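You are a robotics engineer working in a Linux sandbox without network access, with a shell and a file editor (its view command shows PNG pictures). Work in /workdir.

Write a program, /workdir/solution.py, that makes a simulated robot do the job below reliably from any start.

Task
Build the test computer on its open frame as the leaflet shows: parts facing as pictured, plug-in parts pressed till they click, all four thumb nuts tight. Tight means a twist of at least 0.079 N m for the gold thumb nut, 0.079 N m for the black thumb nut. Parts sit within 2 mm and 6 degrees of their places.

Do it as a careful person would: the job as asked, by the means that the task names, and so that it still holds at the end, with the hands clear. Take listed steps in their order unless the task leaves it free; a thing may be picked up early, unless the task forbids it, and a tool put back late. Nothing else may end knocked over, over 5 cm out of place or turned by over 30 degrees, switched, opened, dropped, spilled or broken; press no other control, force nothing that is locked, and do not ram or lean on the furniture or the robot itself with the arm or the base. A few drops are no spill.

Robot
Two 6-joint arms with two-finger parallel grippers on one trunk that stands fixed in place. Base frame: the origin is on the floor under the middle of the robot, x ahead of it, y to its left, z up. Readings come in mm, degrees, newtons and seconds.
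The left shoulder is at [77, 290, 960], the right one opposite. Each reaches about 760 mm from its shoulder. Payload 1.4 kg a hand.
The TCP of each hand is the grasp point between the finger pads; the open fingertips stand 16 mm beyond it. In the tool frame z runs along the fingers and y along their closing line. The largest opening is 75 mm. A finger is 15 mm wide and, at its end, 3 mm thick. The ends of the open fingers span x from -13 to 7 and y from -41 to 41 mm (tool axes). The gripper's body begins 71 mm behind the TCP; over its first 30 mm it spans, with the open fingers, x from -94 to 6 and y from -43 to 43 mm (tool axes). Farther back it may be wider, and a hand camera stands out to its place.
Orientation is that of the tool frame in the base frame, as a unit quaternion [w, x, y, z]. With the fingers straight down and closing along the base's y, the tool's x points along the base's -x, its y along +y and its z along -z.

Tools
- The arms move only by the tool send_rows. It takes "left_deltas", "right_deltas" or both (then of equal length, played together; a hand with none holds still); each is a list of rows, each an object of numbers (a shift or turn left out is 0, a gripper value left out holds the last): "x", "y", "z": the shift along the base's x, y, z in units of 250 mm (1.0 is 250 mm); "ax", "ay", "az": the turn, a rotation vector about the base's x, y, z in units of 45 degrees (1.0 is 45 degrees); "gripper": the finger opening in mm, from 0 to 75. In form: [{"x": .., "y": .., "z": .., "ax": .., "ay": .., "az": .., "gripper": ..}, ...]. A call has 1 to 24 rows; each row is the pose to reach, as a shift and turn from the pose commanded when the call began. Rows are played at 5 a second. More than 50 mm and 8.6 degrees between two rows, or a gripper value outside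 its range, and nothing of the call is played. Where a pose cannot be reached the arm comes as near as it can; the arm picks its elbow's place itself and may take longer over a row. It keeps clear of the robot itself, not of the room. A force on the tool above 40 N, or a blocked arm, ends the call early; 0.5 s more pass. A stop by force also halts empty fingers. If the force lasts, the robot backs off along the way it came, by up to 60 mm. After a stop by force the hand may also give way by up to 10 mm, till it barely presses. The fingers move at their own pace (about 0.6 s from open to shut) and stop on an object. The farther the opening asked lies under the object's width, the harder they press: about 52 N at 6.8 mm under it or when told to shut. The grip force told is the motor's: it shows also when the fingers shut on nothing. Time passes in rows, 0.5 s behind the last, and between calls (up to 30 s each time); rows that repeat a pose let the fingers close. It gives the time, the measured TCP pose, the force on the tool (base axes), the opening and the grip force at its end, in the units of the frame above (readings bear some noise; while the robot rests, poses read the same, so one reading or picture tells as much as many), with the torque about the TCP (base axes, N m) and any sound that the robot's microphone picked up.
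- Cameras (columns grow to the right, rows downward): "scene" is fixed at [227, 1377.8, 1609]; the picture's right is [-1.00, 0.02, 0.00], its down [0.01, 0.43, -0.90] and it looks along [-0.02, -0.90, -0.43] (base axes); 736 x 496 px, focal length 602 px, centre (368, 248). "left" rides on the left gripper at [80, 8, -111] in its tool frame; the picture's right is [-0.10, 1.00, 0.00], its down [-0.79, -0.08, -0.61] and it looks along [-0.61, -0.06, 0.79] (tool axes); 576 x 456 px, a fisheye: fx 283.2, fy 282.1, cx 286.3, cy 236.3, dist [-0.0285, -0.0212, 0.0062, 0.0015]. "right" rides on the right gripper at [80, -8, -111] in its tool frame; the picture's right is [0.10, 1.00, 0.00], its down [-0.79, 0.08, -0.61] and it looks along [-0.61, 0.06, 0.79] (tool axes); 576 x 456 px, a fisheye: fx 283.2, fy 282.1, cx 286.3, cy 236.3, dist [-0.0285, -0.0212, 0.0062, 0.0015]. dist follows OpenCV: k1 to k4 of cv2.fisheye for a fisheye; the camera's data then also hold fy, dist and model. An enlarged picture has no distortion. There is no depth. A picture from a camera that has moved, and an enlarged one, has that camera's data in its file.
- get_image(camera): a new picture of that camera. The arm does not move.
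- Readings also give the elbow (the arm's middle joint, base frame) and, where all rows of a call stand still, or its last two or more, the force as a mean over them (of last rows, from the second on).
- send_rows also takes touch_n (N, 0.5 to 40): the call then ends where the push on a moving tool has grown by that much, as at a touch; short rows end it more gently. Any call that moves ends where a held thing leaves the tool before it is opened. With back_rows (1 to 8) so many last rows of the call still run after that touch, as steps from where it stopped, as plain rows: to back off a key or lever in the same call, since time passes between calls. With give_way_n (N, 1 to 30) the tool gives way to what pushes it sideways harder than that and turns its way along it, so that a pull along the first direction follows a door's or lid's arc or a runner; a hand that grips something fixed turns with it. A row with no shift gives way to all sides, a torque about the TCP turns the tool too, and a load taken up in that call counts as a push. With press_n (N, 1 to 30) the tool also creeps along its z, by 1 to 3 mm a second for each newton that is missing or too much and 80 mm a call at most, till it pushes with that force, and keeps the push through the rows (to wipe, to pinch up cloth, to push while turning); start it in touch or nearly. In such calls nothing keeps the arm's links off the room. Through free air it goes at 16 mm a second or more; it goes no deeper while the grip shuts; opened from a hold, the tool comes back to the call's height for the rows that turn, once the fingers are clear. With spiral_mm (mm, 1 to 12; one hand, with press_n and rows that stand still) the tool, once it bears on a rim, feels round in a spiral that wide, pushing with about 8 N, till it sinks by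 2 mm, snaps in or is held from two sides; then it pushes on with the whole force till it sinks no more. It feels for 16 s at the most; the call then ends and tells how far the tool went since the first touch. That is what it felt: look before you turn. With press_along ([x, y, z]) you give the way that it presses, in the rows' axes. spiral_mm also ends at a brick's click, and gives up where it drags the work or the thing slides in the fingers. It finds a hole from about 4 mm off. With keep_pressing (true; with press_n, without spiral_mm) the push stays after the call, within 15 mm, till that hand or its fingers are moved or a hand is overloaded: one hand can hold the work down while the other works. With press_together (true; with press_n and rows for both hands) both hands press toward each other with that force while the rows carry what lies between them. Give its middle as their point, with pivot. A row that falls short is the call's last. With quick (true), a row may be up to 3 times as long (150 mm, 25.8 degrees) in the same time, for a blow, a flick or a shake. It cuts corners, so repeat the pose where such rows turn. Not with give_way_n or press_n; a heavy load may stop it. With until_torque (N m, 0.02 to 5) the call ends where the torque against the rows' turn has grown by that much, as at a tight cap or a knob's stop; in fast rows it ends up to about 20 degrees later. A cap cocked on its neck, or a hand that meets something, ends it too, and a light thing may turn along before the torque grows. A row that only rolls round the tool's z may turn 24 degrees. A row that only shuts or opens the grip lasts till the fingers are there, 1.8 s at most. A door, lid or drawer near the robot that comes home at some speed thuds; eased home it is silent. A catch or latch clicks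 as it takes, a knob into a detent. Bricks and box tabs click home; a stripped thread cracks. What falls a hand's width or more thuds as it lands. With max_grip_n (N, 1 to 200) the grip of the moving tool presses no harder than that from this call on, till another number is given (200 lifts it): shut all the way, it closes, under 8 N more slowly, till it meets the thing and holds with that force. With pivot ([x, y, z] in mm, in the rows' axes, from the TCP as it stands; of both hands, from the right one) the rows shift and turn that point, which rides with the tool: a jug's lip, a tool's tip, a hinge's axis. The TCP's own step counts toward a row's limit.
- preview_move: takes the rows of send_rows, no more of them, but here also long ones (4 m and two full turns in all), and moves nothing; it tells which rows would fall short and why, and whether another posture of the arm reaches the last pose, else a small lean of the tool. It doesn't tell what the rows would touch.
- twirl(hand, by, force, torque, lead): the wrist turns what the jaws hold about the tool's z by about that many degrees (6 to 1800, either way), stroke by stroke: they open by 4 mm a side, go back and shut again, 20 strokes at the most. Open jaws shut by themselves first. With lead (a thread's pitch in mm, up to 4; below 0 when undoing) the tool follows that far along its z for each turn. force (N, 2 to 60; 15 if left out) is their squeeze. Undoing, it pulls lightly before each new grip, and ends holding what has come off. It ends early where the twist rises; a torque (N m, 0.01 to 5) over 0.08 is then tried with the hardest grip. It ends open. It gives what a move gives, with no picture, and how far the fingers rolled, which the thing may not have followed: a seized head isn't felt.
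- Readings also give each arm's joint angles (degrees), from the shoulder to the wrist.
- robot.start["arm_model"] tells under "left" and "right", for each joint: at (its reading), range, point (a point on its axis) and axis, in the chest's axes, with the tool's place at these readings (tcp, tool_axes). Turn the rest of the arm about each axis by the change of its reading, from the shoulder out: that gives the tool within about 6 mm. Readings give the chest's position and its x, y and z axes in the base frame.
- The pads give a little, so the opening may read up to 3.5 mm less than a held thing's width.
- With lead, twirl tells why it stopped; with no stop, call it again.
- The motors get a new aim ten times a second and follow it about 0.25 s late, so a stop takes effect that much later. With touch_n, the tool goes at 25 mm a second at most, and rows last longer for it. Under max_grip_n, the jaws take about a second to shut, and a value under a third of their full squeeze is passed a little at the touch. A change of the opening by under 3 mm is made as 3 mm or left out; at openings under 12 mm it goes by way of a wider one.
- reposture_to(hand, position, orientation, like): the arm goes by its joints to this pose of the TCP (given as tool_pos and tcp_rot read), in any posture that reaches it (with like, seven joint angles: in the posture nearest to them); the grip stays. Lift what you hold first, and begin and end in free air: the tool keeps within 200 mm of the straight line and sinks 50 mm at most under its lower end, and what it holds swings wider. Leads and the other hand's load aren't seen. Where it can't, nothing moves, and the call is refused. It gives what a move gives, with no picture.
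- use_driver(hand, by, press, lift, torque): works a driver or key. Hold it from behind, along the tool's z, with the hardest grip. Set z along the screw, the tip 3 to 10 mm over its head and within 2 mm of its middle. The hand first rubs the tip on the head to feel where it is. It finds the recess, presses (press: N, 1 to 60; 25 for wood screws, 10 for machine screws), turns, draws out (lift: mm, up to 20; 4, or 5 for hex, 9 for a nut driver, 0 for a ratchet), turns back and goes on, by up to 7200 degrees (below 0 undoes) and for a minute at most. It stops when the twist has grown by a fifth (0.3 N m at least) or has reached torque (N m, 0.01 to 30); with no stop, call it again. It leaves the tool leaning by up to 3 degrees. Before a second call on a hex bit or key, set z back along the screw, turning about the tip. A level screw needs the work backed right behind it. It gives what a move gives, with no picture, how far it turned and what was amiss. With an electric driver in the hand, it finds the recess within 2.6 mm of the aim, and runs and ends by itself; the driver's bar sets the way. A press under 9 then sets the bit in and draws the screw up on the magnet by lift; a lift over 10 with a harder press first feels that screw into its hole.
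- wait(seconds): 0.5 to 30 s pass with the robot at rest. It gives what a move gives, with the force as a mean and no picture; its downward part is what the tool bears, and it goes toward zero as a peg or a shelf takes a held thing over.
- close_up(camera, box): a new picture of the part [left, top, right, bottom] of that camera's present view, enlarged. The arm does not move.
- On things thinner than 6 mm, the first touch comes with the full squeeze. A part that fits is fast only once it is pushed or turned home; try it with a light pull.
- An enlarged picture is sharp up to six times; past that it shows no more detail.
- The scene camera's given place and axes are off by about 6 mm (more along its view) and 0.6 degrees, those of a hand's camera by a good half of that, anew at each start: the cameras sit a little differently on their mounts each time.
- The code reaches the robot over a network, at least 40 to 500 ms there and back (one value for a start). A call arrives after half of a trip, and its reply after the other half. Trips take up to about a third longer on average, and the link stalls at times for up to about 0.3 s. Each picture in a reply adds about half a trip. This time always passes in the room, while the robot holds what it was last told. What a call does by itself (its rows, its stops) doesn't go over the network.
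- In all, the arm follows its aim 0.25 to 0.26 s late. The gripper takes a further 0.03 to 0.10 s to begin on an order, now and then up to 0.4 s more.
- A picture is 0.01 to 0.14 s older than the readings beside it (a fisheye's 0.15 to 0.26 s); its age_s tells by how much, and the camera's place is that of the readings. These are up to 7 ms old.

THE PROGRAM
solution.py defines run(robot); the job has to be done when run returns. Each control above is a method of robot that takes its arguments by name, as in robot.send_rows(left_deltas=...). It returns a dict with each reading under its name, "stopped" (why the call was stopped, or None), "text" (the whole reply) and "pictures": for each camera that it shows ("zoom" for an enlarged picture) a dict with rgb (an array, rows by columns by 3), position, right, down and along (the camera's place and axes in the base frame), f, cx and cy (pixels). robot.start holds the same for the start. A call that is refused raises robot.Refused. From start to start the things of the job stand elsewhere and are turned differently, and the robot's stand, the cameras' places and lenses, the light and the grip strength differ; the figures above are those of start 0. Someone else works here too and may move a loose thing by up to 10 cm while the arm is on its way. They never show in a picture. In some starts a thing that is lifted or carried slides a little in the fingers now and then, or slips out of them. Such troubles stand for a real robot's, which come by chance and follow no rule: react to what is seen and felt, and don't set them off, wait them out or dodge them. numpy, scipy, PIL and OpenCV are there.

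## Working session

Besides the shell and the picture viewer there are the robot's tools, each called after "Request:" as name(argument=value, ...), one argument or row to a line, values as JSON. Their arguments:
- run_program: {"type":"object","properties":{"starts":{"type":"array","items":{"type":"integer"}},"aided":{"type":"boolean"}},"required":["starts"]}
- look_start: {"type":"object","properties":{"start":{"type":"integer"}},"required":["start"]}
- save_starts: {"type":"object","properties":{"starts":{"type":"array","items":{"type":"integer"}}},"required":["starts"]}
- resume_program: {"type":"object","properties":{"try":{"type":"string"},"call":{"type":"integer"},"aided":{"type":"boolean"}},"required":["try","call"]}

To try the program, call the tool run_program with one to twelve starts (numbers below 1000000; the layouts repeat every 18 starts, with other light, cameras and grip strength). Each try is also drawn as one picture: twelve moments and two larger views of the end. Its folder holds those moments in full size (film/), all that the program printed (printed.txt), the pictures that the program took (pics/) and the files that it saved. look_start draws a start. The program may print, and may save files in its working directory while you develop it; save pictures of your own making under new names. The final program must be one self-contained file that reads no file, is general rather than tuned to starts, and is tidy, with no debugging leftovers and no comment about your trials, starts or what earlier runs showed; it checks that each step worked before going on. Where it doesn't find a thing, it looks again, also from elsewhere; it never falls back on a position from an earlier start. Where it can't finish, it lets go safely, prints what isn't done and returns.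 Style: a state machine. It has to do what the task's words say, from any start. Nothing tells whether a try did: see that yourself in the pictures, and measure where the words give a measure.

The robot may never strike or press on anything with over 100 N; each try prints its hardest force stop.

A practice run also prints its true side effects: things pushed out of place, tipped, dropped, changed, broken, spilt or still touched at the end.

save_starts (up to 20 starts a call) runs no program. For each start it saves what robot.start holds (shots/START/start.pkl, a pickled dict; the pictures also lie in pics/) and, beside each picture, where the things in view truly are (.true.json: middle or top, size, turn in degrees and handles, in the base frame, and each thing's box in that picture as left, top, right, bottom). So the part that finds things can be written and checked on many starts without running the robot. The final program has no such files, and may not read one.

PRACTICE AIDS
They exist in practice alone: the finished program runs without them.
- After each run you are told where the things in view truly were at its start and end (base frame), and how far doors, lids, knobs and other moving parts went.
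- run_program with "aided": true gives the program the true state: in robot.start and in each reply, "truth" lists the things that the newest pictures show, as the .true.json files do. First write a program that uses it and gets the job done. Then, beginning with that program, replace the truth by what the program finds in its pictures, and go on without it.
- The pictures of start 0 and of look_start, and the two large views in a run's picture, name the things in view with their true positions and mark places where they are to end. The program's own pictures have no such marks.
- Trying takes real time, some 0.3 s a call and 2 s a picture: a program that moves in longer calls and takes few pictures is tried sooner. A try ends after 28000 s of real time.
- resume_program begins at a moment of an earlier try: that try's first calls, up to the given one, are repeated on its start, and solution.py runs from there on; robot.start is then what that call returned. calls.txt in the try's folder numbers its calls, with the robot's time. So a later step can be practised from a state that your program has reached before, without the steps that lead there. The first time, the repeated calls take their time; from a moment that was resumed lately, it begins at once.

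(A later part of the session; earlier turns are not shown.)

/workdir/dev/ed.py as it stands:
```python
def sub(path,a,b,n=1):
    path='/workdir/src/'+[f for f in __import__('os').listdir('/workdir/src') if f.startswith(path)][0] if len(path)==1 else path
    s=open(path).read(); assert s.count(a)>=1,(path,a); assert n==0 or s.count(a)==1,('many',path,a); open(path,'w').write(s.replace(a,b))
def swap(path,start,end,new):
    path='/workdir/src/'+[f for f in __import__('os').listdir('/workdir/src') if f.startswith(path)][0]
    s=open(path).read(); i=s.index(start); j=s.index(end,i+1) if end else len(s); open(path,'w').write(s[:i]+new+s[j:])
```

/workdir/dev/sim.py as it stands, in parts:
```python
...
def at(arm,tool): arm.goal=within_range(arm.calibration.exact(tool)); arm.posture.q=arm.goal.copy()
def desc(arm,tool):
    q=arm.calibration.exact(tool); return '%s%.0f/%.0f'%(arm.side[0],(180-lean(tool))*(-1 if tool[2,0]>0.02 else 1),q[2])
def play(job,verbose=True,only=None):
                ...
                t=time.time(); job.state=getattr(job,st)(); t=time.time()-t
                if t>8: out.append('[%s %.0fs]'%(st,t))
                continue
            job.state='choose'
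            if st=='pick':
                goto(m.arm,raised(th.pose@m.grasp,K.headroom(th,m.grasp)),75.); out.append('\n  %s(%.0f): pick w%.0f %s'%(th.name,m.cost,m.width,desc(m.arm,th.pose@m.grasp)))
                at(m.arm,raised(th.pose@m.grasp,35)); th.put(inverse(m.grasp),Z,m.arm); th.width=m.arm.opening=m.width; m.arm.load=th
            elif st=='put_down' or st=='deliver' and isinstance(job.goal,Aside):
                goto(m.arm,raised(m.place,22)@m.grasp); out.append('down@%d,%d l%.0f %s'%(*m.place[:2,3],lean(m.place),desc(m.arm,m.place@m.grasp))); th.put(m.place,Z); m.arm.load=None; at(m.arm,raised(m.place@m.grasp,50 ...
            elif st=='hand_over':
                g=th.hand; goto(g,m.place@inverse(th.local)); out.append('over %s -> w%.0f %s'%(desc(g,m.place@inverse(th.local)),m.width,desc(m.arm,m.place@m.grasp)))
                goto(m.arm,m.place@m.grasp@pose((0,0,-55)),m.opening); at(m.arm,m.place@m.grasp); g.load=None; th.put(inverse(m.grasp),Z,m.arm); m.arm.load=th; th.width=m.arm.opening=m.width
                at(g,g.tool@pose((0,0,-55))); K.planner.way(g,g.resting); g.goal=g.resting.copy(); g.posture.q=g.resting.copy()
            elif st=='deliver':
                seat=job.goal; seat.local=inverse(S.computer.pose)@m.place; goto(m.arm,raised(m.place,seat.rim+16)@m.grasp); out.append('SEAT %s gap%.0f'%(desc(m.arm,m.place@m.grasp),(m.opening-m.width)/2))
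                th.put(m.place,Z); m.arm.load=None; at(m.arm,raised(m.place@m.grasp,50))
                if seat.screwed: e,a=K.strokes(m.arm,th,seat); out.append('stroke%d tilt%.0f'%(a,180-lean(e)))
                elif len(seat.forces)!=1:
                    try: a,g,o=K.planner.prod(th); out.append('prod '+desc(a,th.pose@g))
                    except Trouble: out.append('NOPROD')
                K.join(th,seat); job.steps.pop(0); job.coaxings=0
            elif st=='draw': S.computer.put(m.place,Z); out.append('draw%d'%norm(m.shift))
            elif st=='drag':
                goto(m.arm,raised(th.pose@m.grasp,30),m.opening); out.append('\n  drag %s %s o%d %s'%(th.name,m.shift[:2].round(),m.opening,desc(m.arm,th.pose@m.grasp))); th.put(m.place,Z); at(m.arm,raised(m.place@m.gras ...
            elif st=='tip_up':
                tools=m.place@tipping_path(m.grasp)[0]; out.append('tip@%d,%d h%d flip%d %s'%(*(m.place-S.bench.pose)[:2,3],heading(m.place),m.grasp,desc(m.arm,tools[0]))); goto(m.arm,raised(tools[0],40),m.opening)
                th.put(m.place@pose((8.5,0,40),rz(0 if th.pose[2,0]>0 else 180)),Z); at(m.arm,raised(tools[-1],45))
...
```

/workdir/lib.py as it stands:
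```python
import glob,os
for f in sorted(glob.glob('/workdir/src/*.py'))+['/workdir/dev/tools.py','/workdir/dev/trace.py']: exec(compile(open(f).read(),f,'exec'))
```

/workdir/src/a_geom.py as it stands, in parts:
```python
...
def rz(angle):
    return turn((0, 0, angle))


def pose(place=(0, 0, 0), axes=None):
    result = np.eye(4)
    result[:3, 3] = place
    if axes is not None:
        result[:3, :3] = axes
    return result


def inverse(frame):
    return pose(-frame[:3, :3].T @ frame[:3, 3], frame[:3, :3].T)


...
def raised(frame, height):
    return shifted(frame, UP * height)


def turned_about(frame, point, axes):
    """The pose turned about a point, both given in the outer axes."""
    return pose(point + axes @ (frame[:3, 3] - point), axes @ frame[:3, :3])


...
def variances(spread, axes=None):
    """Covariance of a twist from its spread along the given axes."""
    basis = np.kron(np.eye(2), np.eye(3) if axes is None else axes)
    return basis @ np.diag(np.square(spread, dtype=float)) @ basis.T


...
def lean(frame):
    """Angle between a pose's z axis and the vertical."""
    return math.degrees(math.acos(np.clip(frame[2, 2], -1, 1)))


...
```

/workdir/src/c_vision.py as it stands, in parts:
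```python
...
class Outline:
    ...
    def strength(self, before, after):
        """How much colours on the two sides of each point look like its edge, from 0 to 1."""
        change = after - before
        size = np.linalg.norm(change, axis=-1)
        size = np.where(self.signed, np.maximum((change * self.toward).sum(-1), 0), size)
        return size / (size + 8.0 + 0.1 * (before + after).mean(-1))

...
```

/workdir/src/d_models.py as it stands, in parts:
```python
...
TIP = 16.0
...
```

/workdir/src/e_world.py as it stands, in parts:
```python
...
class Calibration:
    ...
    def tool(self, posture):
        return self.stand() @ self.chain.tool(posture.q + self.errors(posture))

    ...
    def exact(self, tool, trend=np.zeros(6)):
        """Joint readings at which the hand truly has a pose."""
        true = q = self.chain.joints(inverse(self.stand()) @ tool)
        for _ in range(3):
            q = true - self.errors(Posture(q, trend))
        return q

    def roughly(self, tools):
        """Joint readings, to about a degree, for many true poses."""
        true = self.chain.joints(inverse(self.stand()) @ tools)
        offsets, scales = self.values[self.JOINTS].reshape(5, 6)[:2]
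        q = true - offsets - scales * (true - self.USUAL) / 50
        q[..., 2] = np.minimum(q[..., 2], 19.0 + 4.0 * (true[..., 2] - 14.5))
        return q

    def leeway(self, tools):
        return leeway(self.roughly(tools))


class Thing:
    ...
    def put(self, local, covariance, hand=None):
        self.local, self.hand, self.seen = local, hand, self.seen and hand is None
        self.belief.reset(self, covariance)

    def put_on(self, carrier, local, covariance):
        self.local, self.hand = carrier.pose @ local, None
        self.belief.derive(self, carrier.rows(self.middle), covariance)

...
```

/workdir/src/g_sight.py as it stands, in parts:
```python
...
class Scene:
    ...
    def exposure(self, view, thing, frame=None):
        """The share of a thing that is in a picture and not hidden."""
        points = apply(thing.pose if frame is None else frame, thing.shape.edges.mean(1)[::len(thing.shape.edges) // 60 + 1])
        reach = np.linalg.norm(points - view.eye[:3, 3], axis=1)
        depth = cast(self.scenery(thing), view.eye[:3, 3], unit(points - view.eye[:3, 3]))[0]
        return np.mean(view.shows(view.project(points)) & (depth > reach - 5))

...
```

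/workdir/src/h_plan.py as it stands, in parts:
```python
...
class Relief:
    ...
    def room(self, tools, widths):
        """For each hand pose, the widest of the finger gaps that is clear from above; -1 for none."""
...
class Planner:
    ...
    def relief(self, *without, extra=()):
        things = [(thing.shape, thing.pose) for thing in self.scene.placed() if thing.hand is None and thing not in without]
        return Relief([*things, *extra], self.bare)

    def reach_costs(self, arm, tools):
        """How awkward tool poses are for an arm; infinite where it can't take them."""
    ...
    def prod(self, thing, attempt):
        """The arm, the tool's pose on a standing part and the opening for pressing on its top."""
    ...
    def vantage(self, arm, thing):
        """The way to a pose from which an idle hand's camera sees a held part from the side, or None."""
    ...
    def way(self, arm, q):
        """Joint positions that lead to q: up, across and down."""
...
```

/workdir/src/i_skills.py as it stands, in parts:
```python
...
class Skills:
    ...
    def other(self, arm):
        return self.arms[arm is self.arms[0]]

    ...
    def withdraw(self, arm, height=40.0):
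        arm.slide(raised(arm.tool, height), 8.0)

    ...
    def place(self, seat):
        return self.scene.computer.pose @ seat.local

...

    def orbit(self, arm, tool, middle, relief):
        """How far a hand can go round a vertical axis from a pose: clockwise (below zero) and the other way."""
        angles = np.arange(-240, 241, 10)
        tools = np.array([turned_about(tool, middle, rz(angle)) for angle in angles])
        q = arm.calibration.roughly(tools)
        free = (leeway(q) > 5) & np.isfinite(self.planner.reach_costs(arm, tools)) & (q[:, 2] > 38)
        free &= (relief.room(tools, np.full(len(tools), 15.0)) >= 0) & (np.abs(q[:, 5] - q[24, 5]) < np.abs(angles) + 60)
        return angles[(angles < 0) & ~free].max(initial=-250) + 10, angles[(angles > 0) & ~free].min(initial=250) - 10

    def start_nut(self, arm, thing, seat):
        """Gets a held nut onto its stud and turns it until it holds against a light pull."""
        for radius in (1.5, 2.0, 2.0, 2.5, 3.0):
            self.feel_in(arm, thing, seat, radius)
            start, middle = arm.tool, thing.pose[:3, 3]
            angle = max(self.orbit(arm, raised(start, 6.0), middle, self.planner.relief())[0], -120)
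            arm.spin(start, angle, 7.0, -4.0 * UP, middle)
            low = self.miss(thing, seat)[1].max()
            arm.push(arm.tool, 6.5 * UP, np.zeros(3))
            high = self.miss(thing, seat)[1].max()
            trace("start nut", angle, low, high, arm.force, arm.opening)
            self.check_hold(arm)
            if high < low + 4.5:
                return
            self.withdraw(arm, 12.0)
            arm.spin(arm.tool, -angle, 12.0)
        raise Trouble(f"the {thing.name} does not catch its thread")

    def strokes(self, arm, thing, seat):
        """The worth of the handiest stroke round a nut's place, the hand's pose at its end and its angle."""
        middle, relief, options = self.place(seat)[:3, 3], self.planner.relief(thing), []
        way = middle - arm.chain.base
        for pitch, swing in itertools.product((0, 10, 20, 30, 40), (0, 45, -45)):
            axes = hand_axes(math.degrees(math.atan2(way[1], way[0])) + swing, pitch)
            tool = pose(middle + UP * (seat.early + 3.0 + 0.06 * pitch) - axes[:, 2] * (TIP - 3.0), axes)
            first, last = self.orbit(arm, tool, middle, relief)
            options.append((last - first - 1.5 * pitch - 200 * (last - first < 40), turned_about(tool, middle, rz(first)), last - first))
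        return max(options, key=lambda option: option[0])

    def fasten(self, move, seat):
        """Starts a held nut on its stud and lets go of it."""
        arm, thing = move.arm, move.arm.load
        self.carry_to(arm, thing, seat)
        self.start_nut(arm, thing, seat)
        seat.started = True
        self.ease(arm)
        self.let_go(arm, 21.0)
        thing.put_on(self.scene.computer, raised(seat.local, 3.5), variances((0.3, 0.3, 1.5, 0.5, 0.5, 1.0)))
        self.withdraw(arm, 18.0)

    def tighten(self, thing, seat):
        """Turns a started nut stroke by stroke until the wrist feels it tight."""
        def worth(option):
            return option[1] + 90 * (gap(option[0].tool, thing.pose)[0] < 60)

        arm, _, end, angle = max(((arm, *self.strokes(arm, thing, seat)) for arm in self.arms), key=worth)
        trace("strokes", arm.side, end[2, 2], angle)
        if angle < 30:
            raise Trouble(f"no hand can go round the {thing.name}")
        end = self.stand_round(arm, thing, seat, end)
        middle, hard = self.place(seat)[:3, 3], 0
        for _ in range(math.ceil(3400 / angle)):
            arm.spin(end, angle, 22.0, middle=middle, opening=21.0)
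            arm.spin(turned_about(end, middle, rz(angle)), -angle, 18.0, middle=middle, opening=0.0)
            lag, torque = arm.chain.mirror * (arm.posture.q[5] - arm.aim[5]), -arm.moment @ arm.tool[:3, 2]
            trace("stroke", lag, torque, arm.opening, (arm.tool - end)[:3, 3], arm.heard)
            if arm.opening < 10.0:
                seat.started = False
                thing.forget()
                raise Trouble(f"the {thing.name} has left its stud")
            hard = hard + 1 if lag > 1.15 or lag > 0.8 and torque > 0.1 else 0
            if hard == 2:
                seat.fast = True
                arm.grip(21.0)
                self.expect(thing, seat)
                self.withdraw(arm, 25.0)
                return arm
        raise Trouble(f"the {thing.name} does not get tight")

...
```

```bash
cd /workdir && cat > /tmp/e3.py <<'EOF'
exec(open('dev/ed.py').read())
swap('i','    def orbit(','    def start_nut(','''    def orbit(self, arm, tool, middle, relief, elbow):
        """How far a hand can go round a vertical axis from a pose: clockwise (below zero) and the other way."""
        angles = np.arange(-240, 241, 10)
        tools = np.array([turned_about(tool, middle, rz(angle)) for angle in angles])
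        q = arm.calibration.roughly(tools)
        free = (leeway(q) > 3) & np.isfinite(self.planner.reach_costs(arm, tools)) & (q[:, 2] > elbow)
        free &= (relief.room(tools, np.full(len(tools), 15.0)) >= 0) & (np.abs(q[:, 5] - q[24, 5]) < np.abs(angles) + 60)
        return angles[(angles <= 0) & ~free].max(initial=-250) + 10, angles[(angles >= 0) & ~free].min(initial=250) - 10

''')
sub('i','angle = max(self.orbit(arm, raised(start, 6.0), middle, self.planner.relief())[0], -120)','angle = np.clip(self.orbit(arm, raised(start, 6.0), middle, self.planner.relief(), 25)[0], -120, -40)')
sub('i','self.orbit(arm, tool, middle, relief)','self.orbit(arm, tool, middle, relief, 38)')
sub('i','''        arm, _, end, angle = max(''','''        thing.put_on(self.scene.computer, raised(seat.local, 3.0), variances((0.3, 0.3, 2.0, 0.5, 0.5, 1.0)))
        arm, _, end, angle = max(''')
sub('i','''        thing.put_on(self.scene.computer, raised(seat.local, 3.5), variances((0.3, 0.3, 1.5, 0.5, 0.5, 1.0)))
        self.withdraw(arm, 18.0)''','''        self.withdraw(arm, 18.0)''')
sub('dev/sim.py','''e,a=K.strokes(m.arm,th,seat); out.append('stroke%d tilt%.0f'%(a,180-lean(e)))''','''_,e,a=max((K.strokes(x,th,seat) for x in S.arms),key=lambda o:o[0]); out.append('stroke%d tilt%.0f'%(a,180-lean(e)))''')
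sub('dev/sim.py','''a,g,o=K.planner.prod(th); out.append('prod '+desc(a,th.pose@g))''','''a,g,o=K.planner.prod(th,0); out.append('prod '+desc(a,th.pose@g)+'=%.0fN'%a.strength(a.calibration.exact(th.pose@g),(0,0,TIP)))''')
sub('dev/sim.py','''                th.put(m.place,Z); m.arm.load=None; at(m.arm,raised(m.place@m.grasp,50))
                if seat''','''                if seat.plugged: out.append('%.0fN'%m.arm.strength(m.arm.calibration.exact(m.place@m.grasp),inverse(m.grasp)[:3,3]))
                if not seat.screwed:
                    o=K.other(m.arm); p=K.planner.vantage(o,th)
                    if p is None: out.append('NOWIT')
                    else: E=o.chain.tool(p[-1])@o.calibration.mount; o.lens.eye=E; out.append('wit%.1f/%.1f'%(abs(E[:3,2]@m.arm.tool[:3,1]),S.exposure(o.lens,th)))
                th.put(m.place,Z); m.arm.load=None; at(m.arm,raised(m.place@m.grasp,50))
                if seat''')
EOF
python3 /tmp/e3.py; export OMP_NUM_THREADS=1; (python3 dev/sim.py 11 & python3 dev/sim.py 4; wait) 2>&1 | tail -5; cat /tmp/sim11.txt /tmp/sim4.txt | cut -c1-200
```

```text
L11 28s frame@[434.  -2.]

  gold nut(2): pick w14 r0/110 down@340,-490 l0 r0/112 
  gold nut(2): pick w14 r0/99 down@340,-450 l0 r0/114 draw65 draw20 
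  mainboard(5): pick w27 l0/93 SEAT l0/77 gap5 wit0.3/0.9 
  gold nut(5): pick w14 r15/119 SEAT r15/64 gap7 stroke240 tilt0 
  gold nut(3): pick w14 r0/116 SEAT r0/88 gap7 stroke240 tilt0 
  processor(8): pick w40 l15/125 SEAT l15/67 gap5 wit0.1/1.0 
  contact frame(6): pick w54 l15/123 SEAT l15/67 gap5 wit0.4/1.0 
  heat sink(11): pick w20 r30/41 SEAT r30/75 gap7 20N wit0.8/0.7 prod l0/77=37N 
  black nut(4): pick w14 l15/130 SEAT l15/78 gap7 stroke230 tilt0 
  black nut(4): pick w14 r15/144 SEAT r15/77 gap7 stroke230 tilt0 
  power module(2): pick w8 r15/129 SEAT r15/91 gap7 29N wit0.9/0.8 prod r0/69=36N 
  memory(2): pick w7 r3/123 SEAT r0/58 gap7 34N wit0.4/0.9 prod l0/68=38N 
  memory(5): pick w7 r3/120 SEAT r0/64 gap3 36N wit0.0/1.0 prod l0/75=40N 
  drag cooler [ 40. -22.] o0 r30/81 
  drag cooler [ 10. -40.] o0 r-30/66 
  drag cooler [ -5. -50.] o0 r-30/54 
  drag cooler [-20. -30.] o0 r-30/57 
  drag cooler [-60. -15.] o0 r30/61 
  drag cooler [-85.   0.] o0 r-15/61 
  cooler(30): pick w37 r10/49 over r-57/95 -> w36 l76/148 SEAT l-15/83 gap7 18N wit0.6/1.0 prod l10/42=31N 
  fan(6): pick w25 r15/95 SEAT r15/65 gap7 wit0.4/1.0 prod l10/60=33N 
  button(20): pick w16 r-30/139 down@400,-470 l21 r39/118 
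  button(3): pick w16 r-21/78 SEAT r0/96 gap7 50N wit0.8/0.6 prod r0/95=50N 
  drive(3): pick w7 r0/72 SEAT r0/65 gap7 37N wit0.6/0.6 prod r0/59=34N 
  card(7): pick w17 r30/120 SEAT r30/65 gap7 16N wit0.9/1.0 prod l10/75=34N
L4 35s frame@[433.  48.]

  heat sink(2): pick w20 r0/112 down@500,-230 l0 r0/78 
  gold nut(3): pick w14 r15/53 down@500,-180 l0 r15/86 draw35 
  mainboard(5): pick w27 l0/96 SEAT l0/89 gap5 wit0.3/0.9 
  gold nut(9): pick w14 l30/48 SEAT l30/141 gap7 stroke240 tilt0 
  gold nut(3): pick w14 r0/76 SEAT r0/76 gap7 stroke240 tilt0 
  processor(5): pick w40 l0/125 SEAT l0/63 gap5 wit0.0/1.0 
  contact frame(4): pick w54 l0/122 SEAT l0/63 gap5 wit0.2/1.0 
  heat sink(10): pick w20 r30/71 SEAT r30/63 gap7 18N wit0.4/0.9 prod l0/89=41N 
  black nut(3): pick w14 l0/89 SEAT l0/67 gap7 stroke240 tilt0 
  black nut(4): pick w14 l15/143 SEAT l15/72 gap7 stroke230 tilt10 
  power module(3): pick w8 r15/131 SEAT r15/79 gap7 27N wit0.9/0.8 prod r0/51=32N 
  memory(3): pick w7 r3/120 SEAT r0/59 gap7 30N wit0.4/0.8 prod l0/82=43N 
  memory(5): pick w7 r3/123 SEAT r0/66 gap3 31N wit0.4/0.8 prod l0/87=46N 
  cooler(24): pick w37 r17/83 over r80/142 -> w36 l56/68 SEAT l-15/92 gap7 18N wit0.6/1.0 prod l10/62=33N 
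  drag fan [12. 28.] o54 r0/116 tip@-167,-654 h90 flip-90 r20/97 
  fan(22): pick w25 r0/114 down@420,-420 l0 r0/105 
  fan(8): pick w25 r15/103 SEAT r15/53 gap7 wit0.4/1.0 prod l10/74=36N 
  drag button [-38. -32.] o0 l30/53 
  button(35): pick w16 r30/56 down@360,-419 l90 r30/128 
  button(19): pick w16 r-30/92 down@360,-430 l21 r39/128 
  button(4): pick w16 r-6/110 SEAT r15/104 gap7 33N wit0.9/0.3 prod r0/84=44N 
  drive(3): pick w7 r15/99 SEAT r15/81 gap7 23N wit0.9/0.7 prod r10/54=31N 
  card(10): pick w17 r30/122 SEAT r30/46 gap7 16N wit0.9/1.0 prod l10/86=37N
```

```bash
cd /workdir && wc src/*.py
```

```text
   146    523   4210 src/a_geom.py
    68    489   3414 src/b_kin.py
   490   3042  25907 src/c_vision.py
   210   1473  10617 src/d_models.py
   101    737   6446 src/d_parts.py
   178    808   7730 src/e_world.py
   201   1255  11008 src/f_arm.py
   297   2074  17838 src/g_sight.py
   472   3214  28012 src/h_plan.py
   150   1059   9491 src/h_slide.py
   595   3074  28624 src/i_skills.py
   189    848   8274 src/j_job.py
  3097  18596 161571 total
```

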